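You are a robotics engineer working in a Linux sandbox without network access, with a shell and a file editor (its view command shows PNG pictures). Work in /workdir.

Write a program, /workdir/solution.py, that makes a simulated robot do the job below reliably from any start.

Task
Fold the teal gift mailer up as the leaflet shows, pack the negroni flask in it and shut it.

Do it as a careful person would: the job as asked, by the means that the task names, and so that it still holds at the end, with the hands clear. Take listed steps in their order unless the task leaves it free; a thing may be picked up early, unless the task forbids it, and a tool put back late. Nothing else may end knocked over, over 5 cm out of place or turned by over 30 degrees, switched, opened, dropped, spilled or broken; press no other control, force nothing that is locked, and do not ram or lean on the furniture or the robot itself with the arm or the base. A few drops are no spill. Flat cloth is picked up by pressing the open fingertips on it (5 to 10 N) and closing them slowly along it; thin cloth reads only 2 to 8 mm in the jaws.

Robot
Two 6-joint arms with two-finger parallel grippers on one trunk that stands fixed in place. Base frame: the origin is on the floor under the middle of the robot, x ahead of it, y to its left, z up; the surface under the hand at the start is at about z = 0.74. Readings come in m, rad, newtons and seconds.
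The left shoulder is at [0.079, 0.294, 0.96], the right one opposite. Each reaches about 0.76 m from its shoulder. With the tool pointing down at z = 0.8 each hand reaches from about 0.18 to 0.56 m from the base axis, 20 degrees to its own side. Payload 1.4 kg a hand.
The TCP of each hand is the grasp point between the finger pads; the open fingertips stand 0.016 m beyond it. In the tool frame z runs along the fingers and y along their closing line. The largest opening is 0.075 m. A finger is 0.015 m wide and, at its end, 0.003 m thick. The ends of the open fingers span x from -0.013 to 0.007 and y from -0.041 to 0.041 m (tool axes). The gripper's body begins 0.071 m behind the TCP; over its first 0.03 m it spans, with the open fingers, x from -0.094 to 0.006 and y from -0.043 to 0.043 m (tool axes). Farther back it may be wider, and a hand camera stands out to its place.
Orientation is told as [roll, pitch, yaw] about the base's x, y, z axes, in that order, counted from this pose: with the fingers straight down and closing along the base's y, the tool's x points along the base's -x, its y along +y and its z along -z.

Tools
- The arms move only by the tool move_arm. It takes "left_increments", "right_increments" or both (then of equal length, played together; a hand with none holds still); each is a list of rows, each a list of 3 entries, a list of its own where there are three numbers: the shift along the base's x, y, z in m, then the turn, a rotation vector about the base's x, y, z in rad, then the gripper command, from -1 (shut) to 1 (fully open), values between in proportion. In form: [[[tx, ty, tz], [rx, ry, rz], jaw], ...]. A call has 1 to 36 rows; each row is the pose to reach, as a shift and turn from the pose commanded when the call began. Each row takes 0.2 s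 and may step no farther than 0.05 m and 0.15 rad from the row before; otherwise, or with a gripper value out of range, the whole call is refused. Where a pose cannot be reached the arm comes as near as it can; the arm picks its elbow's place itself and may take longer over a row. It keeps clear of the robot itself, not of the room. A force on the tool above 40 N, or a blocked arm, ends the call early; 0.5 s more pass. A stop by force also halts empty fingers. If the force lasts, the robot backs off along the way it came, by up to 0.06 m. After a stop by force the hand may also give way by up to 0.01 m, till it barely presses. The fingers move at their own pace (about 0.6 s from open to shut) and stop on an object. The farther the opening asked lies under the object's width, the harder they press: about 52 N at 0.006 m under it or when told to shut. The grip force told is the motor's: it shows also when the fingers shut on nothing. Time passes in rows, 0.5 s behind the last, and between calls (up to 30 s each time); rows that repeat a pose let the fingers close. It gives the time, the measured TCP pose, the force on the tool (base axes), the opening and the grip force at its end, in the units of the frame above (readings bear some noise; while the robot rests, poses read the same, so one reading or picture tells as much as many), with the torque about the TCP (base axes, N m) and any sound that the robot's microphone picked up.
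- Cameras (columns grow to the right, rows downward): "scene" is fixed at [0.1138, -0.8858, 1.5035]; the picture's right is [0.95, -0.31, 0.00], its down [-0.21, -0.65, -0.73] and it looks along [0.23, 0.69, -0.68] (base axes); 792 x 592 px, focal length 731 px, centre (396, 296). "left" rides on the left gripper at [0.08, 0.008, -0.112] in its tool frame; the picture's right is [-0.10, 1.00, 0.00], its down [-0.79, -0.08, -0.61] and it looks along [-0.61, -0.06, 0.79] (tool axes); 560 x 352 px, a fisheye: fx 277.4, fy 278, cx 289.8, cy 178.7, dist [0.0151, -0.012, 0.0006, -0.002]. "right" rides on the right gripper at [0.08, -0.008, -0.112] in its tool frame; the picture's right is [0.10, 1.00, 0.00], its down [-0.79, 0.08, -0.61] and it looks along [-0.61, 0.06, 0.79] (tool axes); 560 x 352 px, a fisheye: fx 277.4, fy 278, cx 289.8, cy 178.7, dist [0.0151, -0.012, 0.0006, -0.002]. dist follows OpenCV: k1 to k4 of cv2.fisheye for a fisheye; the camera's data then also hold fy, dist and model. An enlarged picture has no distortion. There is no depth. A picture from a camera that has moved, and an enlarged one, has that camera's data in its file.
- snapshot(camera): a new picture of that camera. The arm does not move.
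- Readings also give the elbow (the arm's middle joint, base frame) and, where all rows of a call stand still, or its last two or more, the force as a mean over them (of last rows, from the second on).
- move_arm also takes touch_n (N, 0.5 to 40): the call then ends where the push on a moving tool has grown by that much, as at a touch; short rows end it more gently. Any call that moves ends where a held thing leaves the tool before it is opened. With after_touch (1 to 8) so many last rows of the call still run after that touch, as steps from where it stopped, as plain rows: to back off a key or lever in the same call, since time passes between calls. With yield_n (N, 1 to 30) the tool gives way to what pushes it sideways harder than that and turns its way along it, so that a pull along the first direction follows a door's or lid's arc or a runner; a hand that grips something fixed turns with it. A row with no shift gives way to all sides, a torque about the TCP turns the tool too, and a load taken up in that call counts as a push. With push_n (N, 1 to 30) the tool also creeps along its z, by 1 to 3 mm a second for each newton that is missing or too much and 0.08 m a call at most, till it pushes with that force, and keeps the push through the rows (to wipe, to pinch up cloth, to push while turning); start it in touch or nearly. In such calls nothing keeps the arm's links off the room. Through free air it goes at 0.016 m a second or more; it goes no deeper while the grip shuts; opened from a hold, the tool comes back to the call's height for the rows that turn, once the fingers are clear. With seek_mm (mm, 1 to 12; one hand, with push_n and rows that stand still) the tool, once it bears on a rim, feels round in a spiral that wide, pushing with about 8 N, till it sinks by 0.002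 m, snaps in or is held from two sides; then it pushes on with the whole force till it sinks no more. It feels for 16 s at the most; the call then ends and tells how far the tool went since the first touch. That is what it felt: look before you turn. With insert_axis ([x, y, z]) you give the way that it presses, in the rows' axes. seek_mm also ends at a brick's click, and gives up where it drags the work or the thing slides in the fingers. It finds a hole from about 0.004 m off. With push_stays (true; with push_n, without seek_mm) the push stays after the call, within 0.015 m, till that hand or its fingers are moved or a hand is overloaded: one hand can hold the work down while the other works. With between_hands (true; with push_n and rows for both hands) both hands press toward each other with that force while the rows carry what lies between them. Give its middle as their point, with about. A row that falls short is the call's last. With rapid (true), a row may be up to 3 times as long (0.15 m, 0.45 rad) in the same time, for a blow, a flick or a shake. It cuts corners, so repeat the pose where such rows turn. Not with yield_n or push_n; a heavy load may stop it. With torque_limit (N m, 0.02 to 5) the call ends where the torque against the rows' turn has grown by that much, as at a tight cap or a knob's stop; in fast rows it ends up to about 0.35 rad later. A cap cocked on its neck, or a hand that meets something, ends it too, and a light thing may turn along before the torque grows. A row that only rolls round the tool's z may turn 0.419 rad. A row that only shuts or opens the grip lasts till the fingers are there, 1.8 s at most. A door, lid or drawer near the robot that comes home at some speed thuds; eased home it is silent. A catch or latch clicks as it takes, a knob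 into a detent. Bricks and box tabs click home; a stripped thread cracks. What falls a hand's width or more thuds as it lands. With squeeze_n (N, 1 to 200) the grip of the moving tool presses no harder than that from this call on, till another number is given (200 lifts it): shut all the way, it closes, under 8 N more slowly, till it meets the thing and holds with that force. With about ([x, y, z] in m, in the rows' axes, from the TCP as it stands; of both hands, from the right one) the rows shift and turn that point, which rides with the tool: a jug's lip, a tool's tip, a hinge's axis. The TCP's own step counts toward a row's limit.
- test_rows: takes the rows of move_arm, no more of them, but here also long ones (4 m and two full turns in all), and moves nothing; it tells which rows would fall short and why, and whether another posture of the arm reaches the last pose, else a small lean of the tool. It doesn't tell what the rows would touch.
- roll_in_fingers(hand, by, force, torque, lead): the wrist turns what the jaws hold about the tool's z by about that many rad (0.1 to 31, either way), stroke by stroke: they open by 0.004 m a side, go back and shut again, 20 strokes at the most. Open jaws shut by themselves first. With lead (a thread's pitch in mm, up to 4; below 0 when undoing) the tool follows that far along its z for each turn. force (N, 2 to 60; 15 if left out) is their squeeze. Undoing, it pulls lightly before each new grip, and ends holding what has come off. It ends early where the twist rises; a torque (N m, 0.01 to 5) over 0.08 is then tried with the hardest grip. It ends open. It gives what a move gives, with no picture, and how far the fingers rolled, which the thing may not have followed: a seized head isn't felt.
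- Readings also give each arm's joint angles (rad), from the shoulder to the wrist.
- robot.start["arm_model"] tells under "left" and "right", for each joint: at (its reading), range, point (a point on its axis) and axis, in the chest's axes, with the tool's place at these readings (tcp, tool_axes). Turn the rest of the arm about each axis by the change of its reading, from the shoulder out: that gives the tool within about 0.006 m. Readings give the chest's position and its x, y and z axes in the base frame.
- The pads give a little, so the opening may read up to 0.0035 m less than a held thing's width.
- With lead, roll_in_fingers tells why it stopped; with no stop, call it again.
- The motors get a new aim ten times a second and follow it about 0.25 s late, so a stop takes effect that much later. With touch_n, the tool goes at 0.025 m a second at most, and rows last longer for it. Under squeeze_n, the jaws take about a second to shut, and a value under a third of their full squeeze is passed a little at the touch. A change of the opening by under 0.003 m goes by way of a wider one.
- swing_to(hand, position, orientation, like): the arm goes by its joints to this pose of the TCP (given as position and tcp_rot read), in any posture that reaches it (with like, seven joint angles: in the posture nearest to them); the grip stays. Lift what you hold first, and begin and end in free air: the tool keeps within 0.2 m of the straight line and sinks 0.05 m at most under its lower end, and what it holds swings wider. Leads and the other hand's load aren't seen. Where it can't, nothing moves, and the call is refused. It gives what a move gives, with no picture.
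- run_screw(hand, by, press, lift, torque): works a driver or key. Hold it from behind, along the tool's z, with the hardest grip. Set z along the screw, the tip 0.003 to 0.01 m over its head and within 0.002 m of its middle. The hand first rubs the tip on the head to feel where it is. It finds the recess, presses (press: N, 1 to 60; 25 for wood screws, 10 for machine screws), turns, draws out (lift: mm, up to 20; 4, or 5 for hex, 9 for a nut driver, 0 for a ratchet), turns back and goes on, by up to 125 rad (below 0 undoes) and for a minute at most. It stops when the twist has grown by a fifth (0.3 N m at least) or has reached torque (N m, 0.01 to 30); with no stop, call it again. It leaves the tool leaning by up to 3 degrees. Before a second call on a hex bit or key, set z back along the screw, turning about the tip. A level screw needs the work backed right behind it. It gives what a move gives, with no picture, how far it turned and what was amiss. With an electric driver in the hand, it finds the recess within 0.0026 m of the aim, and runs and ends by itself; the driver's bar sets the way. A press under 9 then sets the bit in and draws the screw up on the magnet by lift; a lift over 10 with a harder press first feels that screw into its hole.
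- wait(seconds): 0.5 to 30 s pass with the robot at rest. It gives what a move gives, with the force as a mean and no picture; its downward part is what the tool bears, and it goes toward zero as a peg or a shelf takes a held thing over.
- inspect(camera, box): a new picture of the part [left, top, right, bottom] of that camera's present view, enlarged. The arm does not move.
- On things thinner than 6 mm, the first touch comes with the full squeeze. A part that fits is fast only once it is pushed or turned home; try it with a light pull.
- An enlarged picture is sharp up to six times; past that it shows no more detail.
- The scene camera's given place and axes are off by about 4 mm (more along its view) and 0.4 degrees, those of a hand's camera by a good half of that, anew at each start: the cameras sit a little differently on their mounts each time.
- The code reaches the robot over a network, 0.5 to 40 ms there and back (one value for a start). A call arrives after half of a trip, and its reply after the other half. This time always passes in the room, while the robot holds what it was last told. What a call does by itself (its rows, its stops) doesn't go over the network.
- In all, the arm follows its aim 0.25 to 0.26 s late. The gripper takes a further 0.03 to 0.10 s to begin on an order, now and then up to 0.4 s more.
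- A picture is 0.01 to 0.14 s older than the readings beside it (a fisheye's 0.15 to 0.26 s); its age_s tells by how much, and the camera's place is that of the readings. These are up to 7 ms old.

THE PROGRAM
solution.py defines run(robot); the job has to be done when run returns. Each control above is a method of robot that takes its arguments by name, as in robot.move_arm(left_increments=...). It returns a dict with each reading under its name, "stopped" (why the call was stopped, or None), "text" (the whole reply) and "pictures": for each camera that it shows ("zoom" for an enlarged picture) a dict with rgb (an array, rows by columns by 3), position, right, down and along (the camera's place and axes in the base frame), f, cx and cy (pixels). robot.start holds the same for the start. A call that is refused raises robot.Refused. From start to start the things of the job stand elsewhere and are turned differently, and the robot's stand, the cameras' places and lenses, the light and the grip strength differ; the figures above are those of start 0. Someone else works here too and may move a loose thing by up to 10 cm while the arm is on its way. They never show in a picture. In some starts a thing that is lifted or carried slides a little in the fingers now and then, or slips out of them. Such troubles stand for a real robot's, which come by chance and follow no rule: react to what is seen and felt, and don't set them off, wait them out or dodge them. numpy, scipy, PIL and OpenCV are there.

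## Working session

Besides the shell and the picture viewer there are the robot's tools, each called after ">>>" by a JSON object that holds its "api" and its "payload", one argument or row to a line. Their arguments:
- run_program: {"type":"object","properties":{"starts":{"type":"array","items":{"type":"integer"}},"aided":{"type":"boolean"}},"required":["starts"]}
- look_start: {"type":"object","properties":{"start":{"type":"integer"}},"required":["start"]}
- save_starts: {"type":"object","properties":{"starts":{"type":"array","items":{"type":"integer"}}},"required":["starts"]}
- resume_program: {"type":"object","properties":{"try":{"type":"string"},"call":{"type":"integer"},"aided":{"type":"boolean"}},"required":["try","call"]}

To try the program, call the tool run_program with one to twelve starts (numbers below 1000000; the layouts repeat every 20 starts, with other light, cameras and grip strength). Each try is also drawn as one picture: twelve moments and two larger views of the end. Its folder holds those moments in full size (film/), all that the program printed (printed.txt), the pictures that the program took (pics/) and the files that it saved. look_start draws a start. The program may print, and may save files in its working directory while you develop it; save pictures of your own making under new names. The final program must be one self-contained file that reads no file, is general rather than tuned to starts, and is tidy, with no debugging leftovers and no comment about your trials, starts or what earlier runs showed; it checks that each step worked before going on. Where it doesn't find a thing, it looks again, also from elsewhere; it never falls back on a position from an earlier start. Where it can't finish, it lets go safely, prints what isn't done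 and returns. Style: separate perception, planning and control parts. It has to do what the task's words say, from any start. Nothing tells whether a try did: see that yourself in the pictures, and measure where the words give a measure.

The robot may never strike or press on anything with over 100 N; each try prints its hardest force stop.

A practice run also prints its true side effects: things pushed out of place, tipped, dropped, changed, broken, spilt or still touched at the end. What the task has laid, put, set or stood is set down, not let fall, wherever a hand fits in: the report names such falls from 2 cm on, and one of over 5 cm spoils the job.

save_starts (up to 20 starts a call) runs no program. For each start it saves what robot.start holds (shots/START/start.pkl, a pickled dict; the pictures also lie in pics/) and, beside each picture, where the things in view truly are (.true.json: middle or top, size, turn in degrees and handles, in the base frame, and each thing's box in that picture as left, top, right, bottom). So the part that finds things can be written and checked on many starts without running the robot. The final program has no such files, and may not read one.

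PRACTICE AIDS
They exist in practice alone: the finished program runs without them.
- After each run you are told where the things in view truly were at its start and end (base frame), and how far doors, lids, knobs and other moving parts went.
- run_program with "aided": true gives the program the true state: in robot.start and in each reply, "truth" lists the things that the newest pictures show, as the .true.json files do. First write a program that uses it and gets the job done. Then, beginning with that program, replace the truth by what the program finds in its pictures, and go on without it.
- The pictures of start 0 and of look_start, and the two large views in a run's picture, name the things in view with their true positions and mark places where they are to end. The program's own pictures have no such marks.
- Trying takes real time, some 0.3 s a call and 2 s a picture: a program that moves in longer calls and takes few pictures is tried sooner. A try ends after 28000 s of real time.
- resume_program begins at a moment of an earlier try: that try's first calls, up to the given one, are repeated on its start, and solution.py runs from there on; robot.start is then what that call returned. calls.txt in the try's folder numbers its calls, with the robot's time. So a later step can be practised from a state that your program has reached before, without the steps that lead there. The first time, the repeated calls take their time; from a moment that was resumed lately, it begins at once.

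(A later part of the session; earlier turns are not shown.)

```bash
cd /workdir; cat src/60_ctl.py; cat src/z.py; cat build.sh sm.sh
```

```text
# =============================================================================
# Control
# =============================================================================

class Servo:
    """Turns aims into commands for one arm, allowing for its softness and friction."""

    STIFFNESS = np.array([250.0, 300, 250, 28, 23, 6])
    FRICTION = np.array([0.1, 0.3, 0.3, 0.55, 0.55, 0.65]) * DEG

    def __init__(self, model, start):
        self.model, self.side = model, model.side
        self.joints = model.rest
        self.read(start)
        self.command = read_pose(start, self.side)
        self.wanted = self.joints
        self.opening, self.force, self.trim = FULL_OPENING, np.zeros(3), 0.0
        self.sliding, self.unsure = np.zeros(6), False
        self.lag = np.c_[self.FRICTION, np.zeros(6)]
        self.lag_doubt = np.array([np.diag([0.25 * DEG, 0.5 * DEG]) ** 2] * 6)

    def read(self, reply):
        name = NAME[self.side]
        rough = np.array(reply[name + "_joint angles"])[REAL_JOINTS]
        fine = self.model.solve(read_pose(reply, self.side), rough, self.model.read_tcp)
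        self.joints = rough if fine is None else fine
        self.read_opening = reply[name + "_opening"]
        self.read_force = np.array(reply[name + "_wrist_force"])
        self.read_torque = np.array(reply[name + "_torque"])

    def felt_command(self):
        """The pose that the robot now commands, judged by where the arm is and how hard it pushes."""
        lever = -self.model.read_tcp(self.joints)[:3, :3] @ TIP[:3, 3]
        load = np.r_[self.read_force, self.read_torque + cross(lever, self.read_force)]
        return self.model.read_tcp(self.joints - self.model.jacobian(self.joints).T @ load / self.STIFFNESS)

    def tip(self):
        return self.model.tip(self.joints)

    def aim(self):
        return Aim(self.model.tip(self.wanted), self.opening, self.force, self.wanted, self.trim)

    def commands(self, aims):
        """The TCP poses to command for a run of aims."""
        poses, last = [], self.joints
        for aim in aims:
            self.sliding = np.clip(self.sliding + (aim.joints - last) / (0.1 * DEG), -1, 1)
            torque = self.model.jacobian(aim.joints)[:3].T @ aim.force
            joints = aim.joints + aim.trim + torque / self.STIFFNESS + self.lag[:, 0] * self.sliding + self.lag[:, 1]
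            self.sent = np.clip(joints, self.model.low + 0.01, self.model.high - 0.01)
            poses.append(self.model.read_tcp(self.sent))
            last = aim.joints
        self.wanted, self.opening, self.force, self.trim = aim.joints, aim.opening, aim.force, aim.trim
        return poses

    def learn(self):
        """Update friction and bias from where a move through free air came to rest.

        After a stop, the miss tells instead where the robot's command has got to.
        """
        if self.unsure or np.linalg.norm(self.miss()) > 0.008:
            if np.linalg.norm(self.read_force) < 8:
                self.command, self.unsure = self.model.read_tcp(self.sent + self.joints - self.wanted), False
            return
        for i in np.flatnonzero(np.abs(self.sliding) == 1):
            row = np.array([self.sliding[i], 1.0])
            gain = self.lag_doubt[i] @ row / (row @ self.lag_doubt[i] @ row + (0.25 * DEG) ** 2)
            surprise = self.sent[i] - self.joints[i] - row @ self.lag[i]
            self.lag[i] += gain * np.clip(surprise, -DEG, DEG)
            self.lag_doubt[i] += np.diag([0, 0.04 * DEG]) ** 2 - np.outer(gain, row @ self.lag_doubt[i])

    def miss(self):
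        return (self.tip() - self.model.tip(self.wanted))[:3, 3]

    def next_trim(self, most):
        """The trim that makes up for the present miss, pressing by `most` newtons at the most."""
        levers = self.model.jacobian(self.joints)[:3]
        give = levers.T / self.STIFFNESS[:, None]
        force = np.linalg.solve(levers @ give, levers @ (self.trim * np.ones(6)))
        force -= 0.8 * np.linalg.solve(levers @ give + 0.0006 * np.eye(3), self.miss())
        return give @ force * min(1, most / (np.linalg.norm(force) + 1e-9))

    def relax(self):
        self.wanted, self.force, self.trim = self.joints, np.zeros(3), 0.0


class Motion:
    """Plays paths of aims on one arm or on both together."""

    ROW_TIME = 0.2
    JAW_STEP = 0.0035
    BLOCKED = 22
    NEAR_ENOUGH = 0.012

    def __init__(self, robot, arms):
        self.robot = robot
        self.servos = {s: Servo(arms[s], robot.start) for s in SIDES}
        self.reply = robot.start
        self.clicks = 0

    def play(self, rows, carrying=False, **options):
        """Run one aim a row; rows maps a side to its aims, with their joints solved."""
        steps, sides, slips = self.steps(rows), list(rows), 0
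        while steps:
            chunk = steps[:36]
            self.reply = self.robot.move_arm(**{NAME[s] + "_increments": self.increments(s, chunk) for s in sides},
                                             **options)
            done, text = len(chunk), self.reply["text"]
            self.clicks += text.count("click")
            cut = re.search(r"row (\d+)", text) if self.reply["stopped"] or "out of reach" in text else None
            for s, servo in self.servos.items():
                servo.read(self.reply)
                servo.command = chunk[min(int(cut[1]), done) - 1 if cut else -1][s][0]
                if self.reply["stopped"] or NAME[s] + " hand out of reach" in text:
                    servo.command, servo.unsure = servo.felt_command(), True
            if self.reply["stopped"] or "out of reach" in text:
                short = max(map(float, re.findall(r"short by ([\d.]+) m", text)), default=1.0)
                if cut and not self.reply["stopped"] and short < self.NEAR_ENOUGH:
                    done = int(cut[1])
                elif cut and "left the tool" in text and not carrying and slips < 6:
                    done, sides, slips = int(cut[1]) - 1, SIDES, slips + 1
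                else:
                    for servo in self.servos.values():
                        servo.relax()
                    raise Failed("an arm was stopped on its way")
            steps = steps[done:]

    def steps(self, rows):
        """For each row, each hand's command and opening; long rows are split."""
        count = max(len(aims) for aims in rows.values())
        poses = {s: [servo.command] * (count + 1) for s, servo in self.servos.items()}
        openings = {s: [servo.opening] * count for s, servo in self.servos.items()}
        for s, aims in rows.items():
            aims = aims + aims[-1:] * (count - len(aims))
            poses[s][1:], openings[s] = self.servos[s].commands(aims), [aim.opening for aim in aims]
        steps = []
        for i in range(count):
            gaps = np.array([gap(poses[s][i + 1], poses[s][i]) for s in SIDES])
            parts = 1 + int(max(np.linalg.norm(gaps[:, :3], axis=1).max() / 0.049,
                                np.linalg.norm(gaps[:, 3:], axis=1).max() / 0.148))
            steps += [{s: (blend(poses[s][i], poses[s][i + 1], (k + 1) / parts), openings[s][i]) for s in SIDES}
                      for k in range(parts)]
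        return steps

    def increments(self, side, steps):
        moves = [(gap(step[side][0], self.servos[side].command), step[side][1]) for step in steps]
        return [[move[:3].tolist(), move[3:].tolist(), float(np.clip(2 * opening / FULL_OPENING - 1, -1, 1))]
                for move, opening in moves]

    def path(self, ways, speed=0.08, turn_speed=0.6, **options):
        """Straight lines through aims; ways maps a side to its list of them."""
        last = {s: self.servos[s].aim() for s in ways}
        joints = {s: last[s].joints for s in ways}
        rows = {s: [] for s in ways}
        for leg in range(max(len(aims) for aims in ways.values())):
            goal = {s: aims[min(leg, len(aims) - 1)] for s, aims in ways.items()}
            seconds = max(max(np.linalg.norm(gap(goal[s].tip, last[s].tip)[:3]) / speed,
                              np.linalg.norm(gap(goal[s].tip, last[s].tip)[3:]) / turn_speed,
                              np.linalg.norm(goal[s].force - last[s].force) / 20,
                              abs(goal[s].opening - last[s].opening) / 0.1) for s in ways)
            count = max(1, int(np.ceil(seconds / self.ROW_TIME - 0.2)))
            for s in ways:
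                a, b, model = last[s], goal[s], self.servos[s].model
                notches = max(1, int(abs(b.opening - a.opening) / self.JAW_STEP))
                for part in np.arange(1, count + 1) / count:
                    tip = blend(a.tip, b.tip, part)
                    joints[s] = model.reach(tip, joints[s])
                    opening = a.opening + round(part * notches) / notches * (b.opening - a.opening)
                    rows[s].append(Aim(tip, opening, a.force + part * (b.force - a.force), joints[s],
                                       a.trim + part * (b.trim - a.trim)))
            last = goal
        self.play(rows, **options)

    def follow(self, ways, most=10, speed=0.06, **options):
        """Like path, but aim by aim, making up for what the work pushes the hands off their way."""
        for leg in range(max(len(aims) for aims in ways.values())):
            goals = {s: aims[min(leg, len(aims) - 1)] for s, aims in ways.items()}
            self.path({s: [Aim(aim.tip, aim.opening, aim.force, trim=self.servos[s].next_trim(most))]
                       for s, aim in goals.items()}, speed, **options)
            if any(np.linalg.norm(self.servos[s].read_force + goals[s].force) > self.BLOCKED for s in goals):
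                raise Failed("a hand is blocked")

    def feel_down(self, sides, first=0.005, newtons=4, steps=8, **options):
        """Lower these hands in small steps until each of them bears on something."""
        free = {s: min(self.servos[s].read_force[2], 4) for s in sides}
        for step in [first] + [0.003] * steps:
            aims = {s: self.servos[s].aim() for s in free}
            self.path({s: [Aim(shift(0, 0, -step) @ aim.tip, aim.opening, trim=aim.trim)]
                       for s, aim in aims.items()}, 0.03, **options)
            free = {s: force for s, force in free.items()
                    if self.servos[s].read_force[2] < force + newtons and self.servos[s].miss()[2] < 0.007}
            if not free:
                return
        raise Failed("there is nothing under the fingers")

    def bear(self, forces):
        """Bear on the work with these forces, from where the hands are."""
        for s in forces:
            self.servos[s].relax()
        self.path({s: [Aim(self.servos[s].tip(), self.servos[s].opening, force)] for s, force in forces.items()})

    def slide(self, tips, newtons, near):
        """Bear down and draw the work along, pulling harder until the fingertips are near these poses."""
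        pulls = {s: np.zeros(3) for s in tips}
        for most in (5.5, 9, 11, 12):
            behind = {s: (tip - self.servos[s].tip())[:3, 3] for s, tip in tips.items()}
            if all(np.linalg.norm(way[:2]) < near for way in behind.values()):
                return
            for s, way in behind.items():
                pulls[s][:2] += way[:2] / 0.0035
                pulls[s] *= min(1, most / (np.linalg.norm(pulls[s]) + 1e-9))
            self.path({s: [Aim(shift(0, 0, -behind[s][2]) @ tip, 0, pulls[s] - (0, 0, newtons))]
                       for s, tip in tips.items()})

    def swing(self, goals):
        """Go through free air by the joints; goals maps a side to its aim."""
        ends, count = {}, 2
        for s, goal in goals.items():
            servo = self.servos[s]
            ends[s] = servo.model.reach(goal.tip)
            move = gap(goal.tip, servo.aim().tip)
            count = max(count, 2 + int(max(np.linalg.norm(move[:3]) / 0.04, np.linalg.norm(move[3:]) / 0.13,
                                           np.abs(ends[s] - servo.wanted).max() / 0.14)))
        parts = np.r_[np.arange(1, count) / (count - 0.8), 1]
        self.play({s: [Aim(None, goal.opening, joints=ends[s] * part + self.servos[s].wanted * (1 - part))
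                       for part in parts] for s, goal in goals.items()})
        for s in goals:
            self.servos[s].learn()

    def look(self, *sides):
        """New views from these cameras, once the arms have come to rest."""
        time.sleep(0.4)
        return [self.view(s, self.robot.snapshot(camera=NAME.get(s, "scene"))) for s in sides]

    def view(self, side, reply):
        picture = reply["pictures"][NAME.get(side, "scene")]
        if not side:
            return View(picture, 0)
        servo = self.servos[side]
        joints = servo.model.solve(camera_pose(picture) @ inv(servo.model.mount), servo.joints,
                                   servo.model.read_tcp)
        return View(picture, side, servo.joints if joints is None else joints)


STATE=None;STOP=99;TRUE=False;SAVE=True
FC=[]
def dump(name,obj):
    if SAVE: pickle.dump(obj,open(name,'wb'))
def pack_s(s): return (dict({k:v for k,v in s.view.picture.items() if k!='rgb'}),cv2.imencode('.png',np.uint8(s.view.rgb))[1].tobytes(),s.view.side,inv(s.to_camera),[(v.tip(),v.read_opening) for v in J.servos.values()])
def pl(p): return '(%.0f,%.0f,%.1f)'%(p[0]/MM,p[1]/MM,p[2]/DEG)
def where(): return '>'.join(f.name for f in traceback.extract_stack() if f.filename==where.__code__.co_filename and f.name not in('run','where','play','_play','path','follow','fold','action','go','_find','_fail','__init__'))
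def hooks():
    play0,find0,solve0,flask0=Motion.play,MailerFit.find,Calibration.solve,find_flask
    def _play(s,rows,**k):
        try: play0(s,rows,**k)
        finally:
            B=J.mailer.frame;x=''
            for d in rows:
                v=s.servos[d];m=lambda p:','.join('%.0f'%a for a in p)
                x+=f" {NAME[d][0]}[{m((inv(B)@v.tip())[:3,3]/MM*[1,d,1])}] e[{m(B[:3,:3].T@v.miss()/MM*[1,d,1])}] F[{m(s.reply[NAME[d]+'_wrist_force'])}] o{v.read_opening/MM:.1f}"
                FC.append((gap(v.felt_command(),v.command),gap(v.model.read_tcp(v.joints),v.command),v.read_force))
            ch={k:v for k,v in D.fresh.items() if abs(v-D.shown.get(k,0))>1.9};D.shown.update(ch)
            t=D.things.get('teal gift mailer')
            D.p(D.n,where().split('>',1)[-1],x,*(['|',ff(ch),pl(D.place()),'tilt%d'%t['tilt']*(t['tilt']>1)] if t else []))
    def _find(s,guesses,doubtful):
        t=time.time();m,a=find0(s,guesses,doubtful);tr=(D.place(),dict(D.folds)) if 'teal gift mailer' in D.things else None
        dump(f'fit_{D.n:03d}.pkl',([pack_s(x) for x in s.sights],[(g.place,g.folds) for g in guesses],list(doubtful),tr))
        D.p('##',D.n,'fit',pl(m.place),ff({k:v for k,v in m.folds.items() if abs(v)>3}),'a=%.2f %.0fs'%(a,time.time()-t))
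        if tr:
            D.p('##   true',pl(m.place-tr[0]),ff({k:v for k,v in tr[1].items() if abs(v-m.folds[k])>3}))
            if TRUE:
                if max(map(abs,tr[1].values()))<3: J.G=m.frame@inv(on_table(tr[0]))
                F=J.G@on_table(tr[0]);p=np.r_[F[:2,3],np.arctan2(F[1,0],F[0,0])]
                return Mailer(m.place if (np.abs(m.place-p)<(.0025,.0025,.025)).all() else p,tr[1]),1
        return m,a
    def _solve(s):
        n=solve0(s);D.p('## cal',n,np.round(s.scores).astype(int),pl(s.places[-1]));return n
    def _flask(sight,*a):
        f=flask0(sight,*a);dump(f'flask_{D.n:03d}_{sight.view.side}.pkl',(pack_s(sight),a))
        D.p('## flask',sight.view.side,None if f is None else pl([*f[:2,3],np.arctan2(f[1,0],f[0,0])]));return f
    def _fail(s,*a): Exception.__init__(s,*a);D.p('## FAIL',D.n,where(),*a)
    Motion.play,MailerFit.find,Calibration.solve,Failed.__init__=_play,_find,_solve,_fail;globals()['find_flask']=_flask
def run(robot):
    global D,J
    D=Dev(robot,5000);D.shown={};k=0
    if STATE: J,k=load_state(D,STATE)
    else: J=Job(D)
    hooks();steps=J.steps()
    for i in range(k,min(STOP,len(steps))):
        D.p('#### step',i,steps[i][0],'t=%.0f real=%.0f'%(D.t,time.time()-D.t0))
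        try: steps[i][1](*steps[i][2])
        except Exception as e:
            D.p('#### STOPPED',i,steps[i][0],e if isinstance(e,Failed) else traceback.format_exc());D.snapshot(camera='scene');return
        save_state(D,(J,i+1));dump('fc.pkl',FC)
    D.p('#### DONE t=%.0f real=%.0f'%(D.t,time.time()-D.t0))
#!/bin/bash
# build.sh [-s run call] files...
cd /workdir; S=""
if [ "$1" = -s ]; then S=$(ls runs/$2*/state_$3.pkl); echo $S; shift 3; fi
cat src/[0-9]*.py src/dev.py "$@" > solution.py
[ -n "$S" ] && python3 -c "import base64,zlib;print('STATE=%r'%base64.b64encode(zlib.compress(open('$S','rb').read())).decode())" >> solution.py
python3 -m py_compile solution.py
#!/bin/bash
date +%T; for d in runs/$1_start*; do echo == $d; grep -E '^(#### (STOP|DONE)|## FAIL|  !!)' $d/dev.txt | cut -c1-150|head -${2:-14}; grep '^#### step' $d/dev.txt | awk '{printf "%s:%s ",$3,$(NF-1)}' | sed 's/t=//g'; echo; done
```

```bash
cd /workdir; for d in runs/084_start* runs/086_start*; do echo -n "$d: "; awk '/#### step 4/{f=1} /#### step 6/{f=0} f&&/ fit /{printf "%s %s %s| ",$5,$6,$7}' $d/dev.txt; echo; done; grep -n "class WallStroke" -A75 src/50_plan.py
```

```text
runs/084_start0: front=71 Lfear=12 a=0.81| front=71 Lfear=12 a=0.89| front=82 Lfear=-3.2 a=0.91| 
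runs/084_start1: front=72 Lfear=12 a=0.78| front=72 Lfear=11 a=0.86| front=81 Lwing=-3.7 a=0.90| 
runs/084_start12: front=72 Lfear=12 a=0.79| front=72 Lfear=11 a=0.89| front=82 Lwing=-4.1 a=0.86| 
runs/084_start19: front=71 Lfear=13 a=0.77| front=71 Lfear=13 a=0.86| front=80 Lwing=-3.7 a=0.82| front=81 Lwing=-4.8 a=0.86| 
runs/084_start3: Lfear=35 a=0.87 1s| 
runs/084_start4: 
runs/084_start6: front=71 Lfear=10 a=0.77| front=71 Lfear=11 a=0.88| front=80 Lwing=-4.1 a=0.84| front=82 Lfear=-3.2 Lwing=-3.8| 
runs/084_start7: front=72 Lfear=12 a=0.78| front=72 Lfear=12 a=0.89| front=82 Lwing=-3.5 Rfear=-6.2| 
runs/086_start22: front=70 Lfear=18 a=0.85| front=71 Lfear=18 a=0.89| front=70 Lfear=16 a=0.82| front=70 Lfear=16 a=0.84| front=71 Lfear=18 a=0.87| front=70 Lfear=16 a=0.83| 
runs/086_start23: front=73 Lfear=21 a=0.89| front=73 Lfear=22 a=0.89| front=72 Lfear=22 a=0.86| front=72 Lfear=18 Lwing=-3.9| front=73 Lfear=18 a=0.89| 
runs/086_start24: front=72 Lfear=23 a=0.85| front=72 Lfear=22 Lbear=3.1| front=72 Lfear=19 a=0.84| front=71 Lfear=18 Lwing=-3.7| front=71 Lfear=19 a=0.89| front=71 Lfear=18 Lwing=-3.3| 
runs/086_start25: front=72 Lfear=19 Louter=-3.1| front=82 a=0.89 2s| 
runs/086_start26: front=70 Lfear=20 Lbear=4.7| front=70 Lfear=20 a=0.88| front=69 Lfear=17 a=0.78| front=69 Lfear=16 a=0.82| front=69 Lfear=16 Lwing=-3.1| 
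runs/086_start27: front=73 Lfear=17 Lbear=3.9| front=83 Lfear=-4.0 Rfear=-3.1| 
runs/086_start28: 
runs/086_start32: Lfear=22 a=0.85 1s| front=72 Lfear=24 a=0.85| front=73 Lfear=23 a=0.89| front=72 Lfear=22 Rwing=-3.1| front=72 Lfear=19 Lwing=-3.0| front=72 Lfear=21 a=0.81| front=72 Lfear=19 Lwing=-3.1| 
runs/086_start34: front=71 Lfear=23 Lbear=3.0| front=71 Lfear=22 a=0.89| front=71 Lfear=19 a=0.83| front=70 Lfear=19 a=0.87| front=71 Lfear=20 a=0.89| front=71 Lfear=18 a=0.82| 
runs/086_start36: front=72 Lfear=23 a=0.83| front=72 Lfear=22 a=0.87| front=72 Lfear=19 a=0.84| front=71 Lfear=19 Lwing=-3.2| front=72 Lfear=21 a=0.86| front=71 Lfear=18 Lwing=-3.6| 
runs/086_start38: front=71 Lfear=20 a=0.85| front=71 Lfear=20 a=0.88| front=70 Lfear=18 Rwing=-3.9| front=70 Lfear=16 Lwing=-4.0| front=71 Lfear=18 a=0.84| front=70 Lfear=16 Lwing=-4.6| 
runs/086_start39: front=72 Lfear=17 Lbear=3.5| front=72 Lfear=13 a=0.83| front=72 Lfear=13 Lwing=-3.4| front=73 Lfear=13 a=0.88| front=82 Lfear=-3.3 Lwing=-3.6| 
161:class WallStroke:
162-    """Raising a wall by its left ear.
163-
164-    Each key holds the wall's angle, the ear's, the fingers' slant, and the shift
165-    and turn of the mailer from its place that keep the wrist within its range.
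166-    """
167-
168-    GRIP = {"front": (13.5, 29), "back": (20, 25)}
169-    RISE = {"front": [(0, 50, 10, 22, 0), (50, 42, 12, 14, 0), (95, 10, 20, 2, 0), (95, 5, 68, -10, 0),
170-                      (130, 0, 68, -25, 0)],
171-            "back": [(0, 48, 10, -10, 0), (50, 42, 10, -20, 0), (92, 12, 22, -8, -3), (100, 5, 38, -3, -5),
172-                     (125, 0, 38, 7, -5), (158, 0, 38, 17, -14)]}
173-    EASE = {"front": [(95, 0, 68, -10, 0), (72, 0, 68, 0, 0)],
174-            "back": [(120, 0, 38, 7, -5), (86, 0, 38, -3, 0)]}
175-    HOLD = {"front": (-30, 30, (90, 0, 25)), "back": (24, 20, (90, -17, 22))}
176-
177-    def __init__(self, wall, mailer, place):
178-        self.wall, self.mailer, self.place = wall, mailer, place
179-
180-    def fork(self):
181-        """From under the raised ear to astride it."""
182-        _, ear, slant = self.RISE[self.wall][0][:3]
183-        return ([under_ear(self.wall, *key) for key in ((43, 5), (43, 14), (43, 26), (42, 38), (41, 47))]
184-                + [fork_ear(self.wall, 0, *key, 24, 9) for key in (
185-                    (50, 3, 30, 24), (ear, slant / 2, 24, 26), (ear, slant, *self.GRIP[self.wall]))])
186-
187-    def clamp(self):
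188-        return fork_ear(self.wall, *self.RISE[self.wall][0][:3], *self.GRIP[self.wall], 0)
189-
190-    def at(self, angle, ear, slant, ahead, turn, opening=0, off=0):
191-        corner = shift(TOWARD[self.wall] * 0.054, 0.1, 0)
192-        goal = on_table(self.place + (ahead * MM, 0, 0)) @ corner @ delta(np.r_[[0] * 5, turn * DEG]) @ inv(corner)
193-        grip = self.GRIP[self.wall] + 12 * unit(self.RISE[self.wall][0][2]) + (off - 12) * unit(slant)
194-        fork = fork_ear(self.wall, angle, ear, slant, *grip, opening).moved(
195-            inv(self.mailer.frame) @ blend(self.mailer.frame, goal, min(angle / 60, 1)))
196-        lowest = min(apply(frame, solid.corners)[:, 2].min()
197-                     for name, (solid, frame) in hand_solids(fork.tip, fork.opening).items() if name[-1] != 0)
198-        return fork.moved(shift(0, 0, max(0, 0.013 - lowest)))
199-
200-    def through(self, keys):
201-        return [self.at(*key) for a, b in zip(keys, keys[1:]) for key in np.linspace(a, b, 5)[1:]]
202-
203-    def rise(self):
204-        return self.through(self.RISE[self.wall])
205-
206-    def ease(self):
207-        last = self.EASE[self.wall][-1]
208-        return (self.through(self.RISE[self.wall][-1:] + self.EASE[self.wall])
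209-                + [self.at(*last, 26), self.at(*last, 26, 55)])
210-
211-
212-def front_push(angle, height=42, before=3.5, newtons=0):
213-    """A fingertip on the outside of the front wall."""
214-    u, z = (54, 1.3) + height * unit(angle) + before * unit(angle - 90)
215-    ahead, down = newtons * unit(angle - 90)
216-    return aim(LEFT, -u, 20, z, (90, np.interp(angle, (60, 110), (-22, -30)), 35), 0, (ahead, 0, -down))
217-
218-
219-def front_grip(angle, height, opening, lift=0):
220-    """Jaws astride the front wall."""
221-    u, z = (54, lift) + height * unit(angle)
222-    return aim(LEFT, -u, 28, z, (90, angle - 88, 10), opening)
223-
224-
225-def ear_ways(side, wall):
226-    """A fingertip's ways to an upright ear, round with it, and out again."""
227-    def at(angle, reach, z, lean):
228-        tilt = 0.17 if wall == "back" else 0.05
229-        v, inward = reach * unit(angle)
230-        return aim(side, TOWARD[wall] * (54 + z * tilt - inward), 90 + v, z + inward * tilt, lean)
231-
232-    angles = (-8, 25, 55, 85, 110, 130, 140) if wall == "back" else (-8, 25, 55, 85, 108, 124, 128)
233-    if wall == "back":
234-        leans = [(15, 0, 57), (20, -15, 55), (45, -28, 47), (75, -28, 40)] + [(90, -25, 37)] * 3
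235-        come = [aim(side, 0, 170, 90, (15, -10, 45)), aim(side, 70, 175, 45, (15, -5, 56)),
236-                at(-38, 42, 26, leans[0])]
```

```bash
cd /workdir; awk '/#### step 4/{f=1} /#### step 6/{f=0} f' runs/084_start0/dev.txt | cut -c1-200; echo; awk '/#### step 4/{f=1} /#### step 6/{f=0} f' runs/086_start23/dev.txt | head -36| cut -c1-200
```

```text
#### step 4 raise the front wall t=86 real=152
87 travel  l[-75,136,48] e[1,0,-1] F[-2,0,-1] o29.7 r[-32,31,12] e[-2,1,-0] F[-2,-3,1] o0.0 |  (410,48,-1.0) 
88 hold>feel_down  r[-30,30,7] e[-0,0,-0] F[-3,-2,3] o0.0 |  (410,48,-1.0) 
89 hold>feel_down  r[-30,30,6] e[-0,0,2] F[-3,-3,8] o0.0 |  (410,48,-1.0) 
90 hold>bear  r[-34,33,2] e[-4,3,-4] F[-0,-2,26] o0.0 |  (410,48,-1.0) 
91 pry  l[-78,130,9] e[-2,0,-1] F[-1,-0,2] o29.7 |  (410,48,-1.0) 
92 pry>feel_down  l[-77,130,3] e[-1,-0,-1] F[-1,1,1] o29.7 |  (410,48,-1.0) 
93 pry>feel_down  l[-77,130,2] e[-1,-0,0] F[3,1,10] o29.7 |  (410,48,-1.0) 
94 pry  l[-76,126,2] e[-0,4,1] F[3,10,10] o30.5 |  (410,48,-1.0) 
95 pry  l[-76,115,29] e[-0,3,-2] F[1,7,-0] o30.2 | Lfear=31 (410,48,-1.0) 
97 raise_wall  l[-79,129,40] e[-3,-2,1] F[4,-0,-1] o29.7 | Lfear=12 (410,48,-1.0) 
98 raise_wall  l[-78,138,14] e[-2,1,-0] F[-0,0,2] o29.7 |  (410,48,-1.0) 
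99 raise_wall  l[-90,93,15] e[-9,1,-3] F[0,1,-2] o23.8 | Lfear=44 (410,48,-1.0) 
100 raise_wall  l[-84,99,11] e[-3,-0,-1] F[-1,0,5] o2.2 | Lfear=50 front=2.1 (410,48,-1.0) 
101 lift  r[-27,28,81] e[3,-2,-0] F[0,0,-2] o0.0 |  (410,47,-1.0) 
102 swing>swing  r[-71,257,150] e[-1,2,-0] F[4,0,-1] o74.8 |  (410,47,-1.0) 
104 raise_wall  l[-88,106,17] e[7,-5,0] F[-2,-1,3] o2.2 | Lfear=0.8 front=127 (366,47,1.0) 
106 raise_wall  l[-102,131,68] e[3,0,-1] F[0,-1,-2] o26.0 | Lfear=12 front=73 (364,45,-4.0) 
107 travel  l[-51,204,109] e[-1,-1,-1] F[-2,-1,-0] o26.0 |  (364,45,-4.0) 
108 survey>swing>swing  l[-80,140,136] e[0,-0,1] F[3,-0,0] o75.0 r[-80,140,135] e[0,0,0] F[-2,-2,0] o74.8 |  (364,45,-4.0) 
## 110 fit (360,46,-4.4) front=71 Lfear=12 a=0.81 1s
##   true (-4,1,-0.4) 
== checkpoint 110
#### step 5 crease the front wall t=137 real=233
111 carry>swing>swing  l[-82,28,80] e[-1,0,-1] F[-1,0,1] o36.1 r[-71,255,149] e[-1,0,-1] F[3,1,1] o74.8 |  (364,45,-4.0) 
112 carry  l[-62,27,23] e[-0,-1,0] F[-1,-1,2] o2.2 |  (364,45,-4.0) 
113 carry  l[-79,25,80] e[1,-3,-1] F[0,0,-2] o30.2 |  (382,46,0.0) 
114 carry>survey>swing>swing  l[-80,140,135] e[-0,0,0] F[0,-0,-1] o74.8 r[-79,140,135] e[1,-0,-0] F[-1,-3,-0] o74.8 |  (382,46,0.0) 
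## 116 fit (377,48,-0.0) front=71 Lfear=12 a=0.89 1s
##   true (-5,2,-0.0) 
117 travel  l[-70,120,94] e[-0,-0,-1] F[-1,0,2] o0.0 r[38,-4,11] e[-0,1,-1] F[-2,-3,1] o0.0 |  (382,46,0.0) 
118 hold>feel_down  r[39,-6,8] e[1,-1,1] F[-2,-2,4] o0.0 |  (382,47,0.0) 
119 hold>feel_down  r[39,-6,7] e[1,-1,3] F[0,-2,10] o0.0 |  (382,47,0.0) 
120 hold>bear  r[35,-6,3] e[-3,-0,-3] F[2,-6,21] o0.0 |  (382,47,0.0) 
121 travel  l[-88,25,30] e[-4,5,-4] F[1,0,1] o0.0 |  (382,47,0.0) 
122 push  l[-68,18,44] e[-1,-2,0] F[-1,-1,-2] o0.0 | front=76 (382,47,0.0) 
123 push  l[-49,19,45] e[1,-1,0] F[-2,1,3] o0.0 | front=101 (382,47,0.0) 
124 push  l[-40,20,38] e[-5,-0,-3] F[-7,1,6] o0.0 | front=116 Louter=-3.6 Ltop=3.0 (382,47,0.0) 
125 push  l[-28,21,30] e[-4,1,-5] F[-7,0,6] o0.0 | front=136 Lfear=-1.1 Louter=0.0 Ltop=1.0 (382,47,0.0) 
126 bear  l[-27,22,26] e[2,1,-3] F[-7,-1,8] o0.0 | front=140 Lfear=-12 Rfear=-11 (382,47,0.0) 
129 crease_front  l[-72,107,96] e[3,-3,1] F[0,-0,-2] o0.0 | Lfear=-3.6 front=84 Rfear=-1.4 (382,47,0.0) 
130 lift  r[42,-7,93] e[3,-2,2] F[1,0,-2] o0.0 |  (382,47,0.0) 
131 survey>swing>swing  l[-81,141,134] e[-1,1,-1] F[-2,0,-1] o75.0 r[-80,139,136] e[0,-1,1] F[3,2,-0] o75.0 |  (382,47,0.0) 
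## 133 fit (378,48,-0.1) front=82 Lfear=-3.2 a=0.91 1s
##   true (-4,1,-0.1) 
== checkpoint 133

#### step 4 raise the front wall t=73 real=168
70 travel  l[-74,135,48] e[2,-1,-0] F[-3,0,1] o29.9 r[-32,32,11] e[-2,2,-1] F[-1,-2,2] o0.0 |  (402,37,4.0) 
71 hold>feel_down  r[-30,30,7] e[-0,0,0] F[-2,-1,2] o0.0 |  (402,37,4.0) 
72 hold>feel_down  r[-31,30,7] e[-1,-0,3] F[-1,-2,9] o0.0 |  (402,37,4.0) 
73 hold>bear  r[-34,33,2] e[-3,3,-5] F[0,-3,27] o0.0 |  (402,37,4.0) 
74 pry  l[-77,131,8] e[-1,1,-1] F[-0,1,2] o29.9 |  (402,37,4.0) 
75 pry>feel_down  l[-77,130,4] e[-1,-1,-1] F[0,-1,2] o29.9 |  (402,37,4.0) 
76 pry>feel_down  l[-77,130,2] e[-1,0,0] F[-2,1,7] o29.9 |  (402,37,4.0) 
77 pry>feel_down  l[-78,130,1] e[-2,-0,3] F[3,2,18] o29.6 |  (402,37,4.0) 
78 pry  l[-76,122,2] e[0,-1,2] F[-3,12,6] o30.6 |  (402,37,4.0) 
79 pry  l[-77,115,29] e[-1,3,-1] F[-1,7,2] o30.3 | Lfear=32 (402,37,4.0) 
81 raise_wall  l[-79,129,39] e[-3,-2,1] F[3,-1,-1] o29.9 | Lfear=11 (402,37,4.0) 
82 raise_wall  l[-78,138,13] e[-2,1,-2] F[-0,1,2] o29.9 |  (402,37,4.0) 
83 raise_wall  l[-89,94,16] e[-6,2,-2] F[1,1,-2] o23.8 | Lfear=45 (402,37,4.0) 
84 raise_wall  l[-87,100,11] e[-4,1,-0] F[-1,2,6] o2.0 | Lfear=50 front=2.0 (402,37,4.0) 
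85 lift  r[-29,27,81] e[2,-3,-1] F[1,-0,-2] o0.0 |  (404,35,3.0) 
86 swing>swing  r[-69,255,150] e[1,-0,-0] F[4,1,-0] o74.8 |  (403,35,3.0) 
88 raise_wall  l[-75,122,19] e[6,-6,2] F[-2,0,2] o2.0 | Lfear=10 Louter=-6.3 Ltop=2.9 front=128 (378,53,12.0) 
90 raise_wall  l[-87,147,70] e[3,-2,1] F[-0,-1,-2] o26.2 | Lfear=21 Louter=-1.9 front=74 (383,61,12.0) 
91 travel  l[-48,205,111] e[2,-0,1] F[-3,-1,0] o26.2 |  (383,61,12.0) 
92 survey>swing>swing  l[-80,138,135] e[0,-2,0] F[3,0,0] o75.1 r[-80,142,132] e[-0,2,-3] F[1,1,1] o74.8 |  (383,61,12.0) 
## 94 fit (382,63,12.2) front=73 Lfear=21 a=0.89 1s
##   true (-1,2,0.2) 
== checkpoint 94
#### step 5 crease the front wall t=124 real=280
95 carry>swing>swing  l[-79,28,82] e[0,0,1] F[-2,3,1] o36.0 r[-72,254,150] e[-2,-1,0] F[-4,-1,-1] o74.8 |  (383,61,12.0) 
96 carry  l[-62,29,20] e[-1,1,-3] F[-2,2,2] o2.0 |  (379,60,13.0) 
97 carry  l[-78,26,81] e[3,-2,-0] F[0,0,-2] o30.3 |  (374,53,4.0) 
98 carry>survey>swing>swing  l[-79,139,137] e[1,-1,2] F[1,-1,-2] o75.1 r[-79,139,137] e[1,-1,2] F[3,1,0] o74.8 |  (374,53,4.0) 
## 100 fit (373,56,4.0) front=73 Lfear=22 a=0.89 1s
##   true (-1,3,0.0) 
101 travel  l[-70,119,96] e[-0,-1,1] F[1,-1,1] o0.0 r[38,-4,12] e[-0,1,0] F[-2,-3,1] o0.0 |  (374,53,4.0) 
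102 hold>feel_down  r[39,-5,8] e[1,-0,1] F[2,-1,7] o0.0 |  (374,53,4.0) 
103 hold>bear  r[35,-5,5] e[-3,0,-4] F[2,-4,21] o0.0 |  (374,53,4.0) 
104 travel  l[-90,25,29] e[-6,5,-4] F[-0,1,2] o0.0 |  (374,53,4.0) 
105 push  l[-65,15,47] e[1,-5,4] F[-2,-1,-3] o0.0 | front=78 (373,53,4.0) 
```

```bash
cd /workdir; ls runs/084_start0 | head -30; ls; grep -n "RISE = " -A6 runs/084_start0/*.py | cut -c1-200; for d in runs/084_start* runs/086_start*; do echo -n "$d: "; awk '/#### step 4/{f=1} /#### step 5/{f=0} f' $d/dev.txt | grep -E "front=1[0-9][0-9]|lift" | sed 's/.*| //' | tr '\n' ' '; echo; done
```

```text
calls.txt
dev.txt
film
film.png
fit_027.pkl
fit_045.pkl
fit_062.pkl
fit_086.pkl
fit_110.pkl
fit_116.pkl
fit_133.pkl
fit_158.pkl
fit_164.pkl
fit_191.pkl
fit_197.pkl
fit_225.pkl
fit_231.pkl
fit_247.pkl
fit_277.pkl
fit_283.pkl
fit_298.pkl
fit_322.pkl
fit_328.pkl
fit_346.pkl
fit_356.pkl
fit_366.pkl
fit_378.pkl
fit_384.pkl
fit_417.pkl
fit_445.pkl
__pycache__
a1.py
a2.py
a3.py
a4.py
a5.py
a6.py
a7.py
build.sh
cal1.pkl
cors.pkl
cors.py
dry.py
e.py
ed.py
fit.py
fl.py
geo.py
lay.pkl
lay.py
ld.py
low.pkl
montage.py
pics
rect.py
runs
s1.py
s2.py
s3.py
s4.py
s5.py
s6.py
s7.py
s8.py
shots
show.sh
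sm.sh
solution.py
src
src_old
start0
t1.py
t2.py
t3.py
t4.py
t5.py
tool.py
1013:    RISE = {"front": [(0, 50, 20, 22, 0), (50, 42, 20, 14, 0), (95, 10, 20, 2, 0), (95, 5, 68, -10, 0),
1014-                      (130, 0, 68, -25, 0)],
1015-            "back": [(0, 48, 10, -10, 0), (50, 42, 10, -20, 0), (92, 12, 22, -8, -3), (100, 5, 38, -3, -5),
1016-                     (125, 0, 38, 7, -5), (158, 0, 38, 17, -14)]}
1017-    EASE = {"front": [(95, 0, 68, -10, 0), (72, 0, 68, 0, 0)],
1018-            "back": [(120, 0, 38, 7, -5), (86, 0, 38, -3, 0)]}
1019-    HOLD = {"front": (-30, 30, (90, 0, 25)), "back": (24, 20, (90, -17, 22))}
runs/084_start0:  (410,47,-1.0)  Lfear=0.8 front=127 (366,47,1.0)  
runs/084_start1:  (393,44,-1.0)  Lfear=0.7 front=128 (354,45,1.0)  
runs/084_start12:  (398,32,-1.0)  Lfear=1.8 front=128 (370,44,2.0)  
runs/084_start19:  (399,6,-1.0)  Lfear=2.7 front=127 (367,8,2.0)  
runs/084_start3: 
runs/084_start4: 
runs/084_start6:  (402,44,-2.0)  Lfear=1.8 front=128 (360,44,2.0)  
runs/084_start7:  (404,44,2.0)  Lfear=2.6 front=128 (365,47,2.0)  
runs/086_start22:  (391,44,-1.0)  Lfear=34 Louter=-17 Ltop=9.6 Linner=3.6 front=117 Rfear=-4.8 Router=3.9 Rbear=3.7 (418,77,34.0) tilt4 
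runs/086_start23:  (404,35,3.0)  Lfear=10 Louter=-6.3 Ltop=2.9 front=128 (378,53,12.0)  
runs/086_start24:  (397,38,-1.0)  Lfear=9.1 Louter=-5.7 Ltop=2.5 front=128 (373,53,10.0)  
runs/086_start25:  (396,44,-2.0)  Lfear=6.4 Louter=-3.8 front=128 (369,52,7.0)  
runs/086_start26:  (406,43,-2.0)  Lfear=41 Louter=-19 Ltop=9.2 Linner=5.6 front=113 Rfear=-4.1 Router=3.5 Rbear=3.3 (449,77,39.0) tilt4 
runs/086_start27:  (393,41,2.0)  Lfear=4.8 Louter=-2.8 Ltop=2.0 front=128 (372,44,5.0)  
runs/086_start28: 
runs/086_start32:  (392,36,-1.0)  Lfear=21 Louter=-12 Ltop=6.4 Linner=3.0 front=124 Rfear=-3.5 Router=2.9 (394,59,21.0) tilt3 
runs/086_start34:  (391,46,-2.0)  Lfear=34 Louter=-17 Ltop=9.1 Linner=4.4 front=117 Rfear=-4.6 Router=3.7 Rbear=3.6 (420,84,35.0) tilt4 
runs/086_start36:  (396,32,-1.0)  Lfear=13 Louter=-8.0 Ltop=3.9 Linner=2.2 front=128 Rfear=-2.1 (380,53,14.0) tilt2 
runs/086_start38:  (419,-61,-5.0)  Lfear=37 Louter=-18 Ltop=9.3 Linner=4.6 front=115 Rfear=-4.5 Router=3.7 Rbear=3.6 (446,-31,33.0) tilt4 
runs/086_start39:  (394,4,-2.0)  Lfear=4.6 Louter=-2.6 front=127 (370,13,5.0)  
```

```bash
cd /workdir; sed -n 1,160p src/50_plan.py
```

```text
# =============================================================================
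# Planning
#
# Aims are laid out in the mailer's frame, in mm and degrees, with v counted
# toward the side of the hand that does the work.
# =============================================================================

class Aim:
    """A fingertip pose, the jaws' opening and the force to bear on the work there.

    The trim is added to the joints' command to make up for a load that was felt.
    """

    def __init__(self, tip, opening=0.0, force=(0, 0, 0), joints=None, trim=0.0):
        self.tip, self.opening, self.joints, self.trim = tip, opening, joints, trim
        self.force = np.array(force, float)

    def moved(self, frame):
        return Aim(frame @ self.tip, self.opening, frame[:3, :3] @ self.force)

    def pressing(self, newtons):
        return Aim(self.tip, self.opening, (0, 0, -newtons))


def attitude(side, yaw=0.0, back=0.0, out=0.0):
    """A hand's axes, mirrored for the two sides.

    At yaw 0 the jaws close along v and the fingers' slanted edge faces the lid;
    yaw turns that edge toward the other hand. The wrist then leans toward the
    lid (back) and toward the hand's own side (out).
    """
    return rotv((-side * out * DEG, back * DEG, 0)) @ rotv((0, 0, -side * yaw * DEG)) @ DOWN


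def aim(side, u, v, z, lean=(0, 0, 0), opening=0, force=(0, 0, 0)):
    return Aim(pose(attitude(side, *lean), np.array([u, side * v, z]) * MM), opening * MM,
               np.array(force) * (1, side, 1))


def unit(degrees):
    return np.array([np.cos(degrees * DEG), np.sin(degrees * DEG)])


TRUNK_FRONT = 0.165


def leeway(arm, aims):
    """The least room that the joints keep along a run of aims in the base frame; below 0 at the trunk."""
    if any(apply(goal.tip, part.corners)[:, 0].min() < TRUNK_FRONT for goal in aims for part in HAND_BODY.values()):
        return -1.0
    joints, least = None, np.inf
    for a, b in zip(aims[:1] + aims, aims):
        for part in (0.25, 0.5, 0.75, 1):
            joints = arm.solve(blend(a.tip, b.tip, part), joints)
            if arm.room(joints) < 0:
                return -1.0
            least = min(least, arm.room(joints))
    return least


# Where the arms have the best reach for each kind of work: (x, y, yaw) of the mailer.
FLAT_PLACE = np.array([0.40, 0.05, 0])
WALL_PLACE = np.array([0.378, 0.05, 0])
EAR_PLACE = {LEFT: np.array([0.37, 0.05, 0]), RIGHT: np.array([0.375, 0.10, -18 * DEG])}
ROLL_PLACE = {LEFT: np.array([0.37, 0.05, 0]), RIGHT: np.array([0.375, 0.11, 0])}
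LID_PLACE = np.array([0.38, 0.07, 0])
# What blank and hands sweep over meanwhile, in mm.
SWEPT = np.float32([(150, -300), (150, 370), (380, 382), (475, 350), (485, 285), (560, 285), (610, 200),
                    (685, 150), (685, -300)])
TOWARD = {"front": -1, "back": 1}


def lookout(side, high=False):
    return aim(side, -85, 140, 200, (0, -18, 10), 75) if high else aim(side, -80, 140, 135, (0, -10, 10), 75)


def aside(side):
    return aim(side, -70, 255, 150, (0, -10, 10), 75)


def calibration_aims(side):
    return [aim(side, *spot, lean, 75) for spot, lean in (
        ((40, 110, 140), (0, 0, 10)), ((40, 110, 120), (70, 0, 20)), ((-20, 115, 130), (130, -10, 15)),
        ((50, 80, 80), (20, 15, 35)), ((70, 90, 90), (-40, 0, 10)), ((20, 115, 90), (40, -25, 10)))]


def over_floor(side, u, v, lean):
    """The way of a hand that comes to press on the floor of the mailer."""
    return [aim(side, np.clip(u, -25, 15), v + 30, 90, lean), aim(side, u, v, 12, lean)]


def plan_drag(start, end):
    """Where on the flat blank the two fingertips go, and the frames through which they slide it.

    It goes sideways first, then away from the robot; the hands keep off the trunk and the leaflet.
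    """
    def touches(u, v, span):
        turn = pose(rotv((0, 0, -(start[2] + end[2]) / 2)), (u * MM, v * MM, 0))
        out = {LEFT: 7, RIGHT: (80 - span) / 10} if end[1] > start[1] else {LEFT: 0, RIGHT: 7}
        return {s: aim(s, 0, span, 16, (0, -4, out[s])).moved(turn) for s in SIDES}

    def merit(spots):
        spots = np.array([spots[s].tip[:3, 3] for s in SIDES])
        on_card = all(any(cv2.pointPolygonTest(np.float32(panel.outline / MM), tuple(spot[:2] / MM), True) > 7
                          for panel in PANELS.values()) for spot in spots)
        x, y, _ = np.vstack([apply(on_table(place), spots) for place in (start, end)]).T
        room = min(x.min() - 0.28, y.min() + 0.22, 0.49 - x.max(), 0.03)
        return on_card, room - 0.1 * abs(spots[:, 1].mean()) + 0.2 * np.linalg.norm(spots[0] - spots[1])

    frames = [on_table(start)]
    for goal in (on_table((min(start[0], end[0]), *end[1:])), on_table(end)):
        move = gap(goal, frames[-1])
        count = int(np.linalg.norm(move[:3]) / 0.04 + abs(move[5]) / 0.35 + 0.9)
        frames += [blend(frames[-1], goal, (i + 1) / count) for i in range(count)]
    return max((touches(u, v, span) for span in (120, 104, 82) for u in range(-20, 111, 10) for v in (0, 20, 40, 60)),
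               key=merit), frames


def pad_at(side, u, v, z, back=0, force=(0, 0, 0)):
    """Half-open jaws with the outer pad's edge at v and its lowest corner at z."""
    goal = aim(side, u, v, z, (0, back, 12), 30, force)
    turn = goal.tip[:3, :3]
    lowest = min((turn @ (x, side * y, 0))[2] for x in (-5, 4) for y in (15, 17))
    return goal.moved(shift(*-np.r_[(turn @ (0, side * 15, 0))[:2], lowest] * MM))


def pry_ear(wall):
    """Aims of a pad that pushes on the end of a flat ear and so levers it up."""
    def at(angle, beyond, z, newtons=0):
        v, height = (90, z) + (51 + beyond) * unit(angle)
        return pad_at(LEFT, TOWARD[wall] * 76, v, height, 0, (0, *-newtons * unit(angle)))
    return at


def side_wall_point(outer, bend, along, z=1.3):
    """(v, z) on an inner wall; bend is its angle to the outer wall."""
    return (93.2, z) + 55.1 * unit(outer) + 6.9 * unit(outer + bend / 2) + along * unit(outer + bend)


def pry_side(side):
    """Aims of a pad that pushes on the end of a flat inner wall and so levers it up."""
    def at(bend, beyond, z, newtons=0):
        outer = min(bend / 10, 4)
        return pad_at(side, -2, *side_wall_point(outer, bend, 54.6 + beyond, z), -8 - bend / 7,
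                      (0, *-newtons * unit(outer + bend)))
    return at


def under_ear(wall, reach, angle):
    return aim(LEFT, TOWARD[wall] * 76, *((79.4, 10.6) + reach * unit(angle)), (0, 0, 45), 30)


def fork_ear(wall, angle, ear, slant, reach, height, opening, above=0):
    """Jaws astride a wall's left ear, slanted in the ear's plane toward the wall's top."""
    frame = panel_frames({wall: angle, (wall + " ear", LEFT): ear})[wall + " ear", LEFT]
    along, closing = -np.r_[unit(slant)[::-1] * (TOWARD[wall], 1), 0], np.array([0, 0, -1.0])
    spot = np.array([TOWARD[wall] * (54 + height), 90 + reach, 1.3 + above]) * MM
    return Aim(frame @ pose(np.c_[cross(closing, along), closing, along], spot), opening * MM)
```

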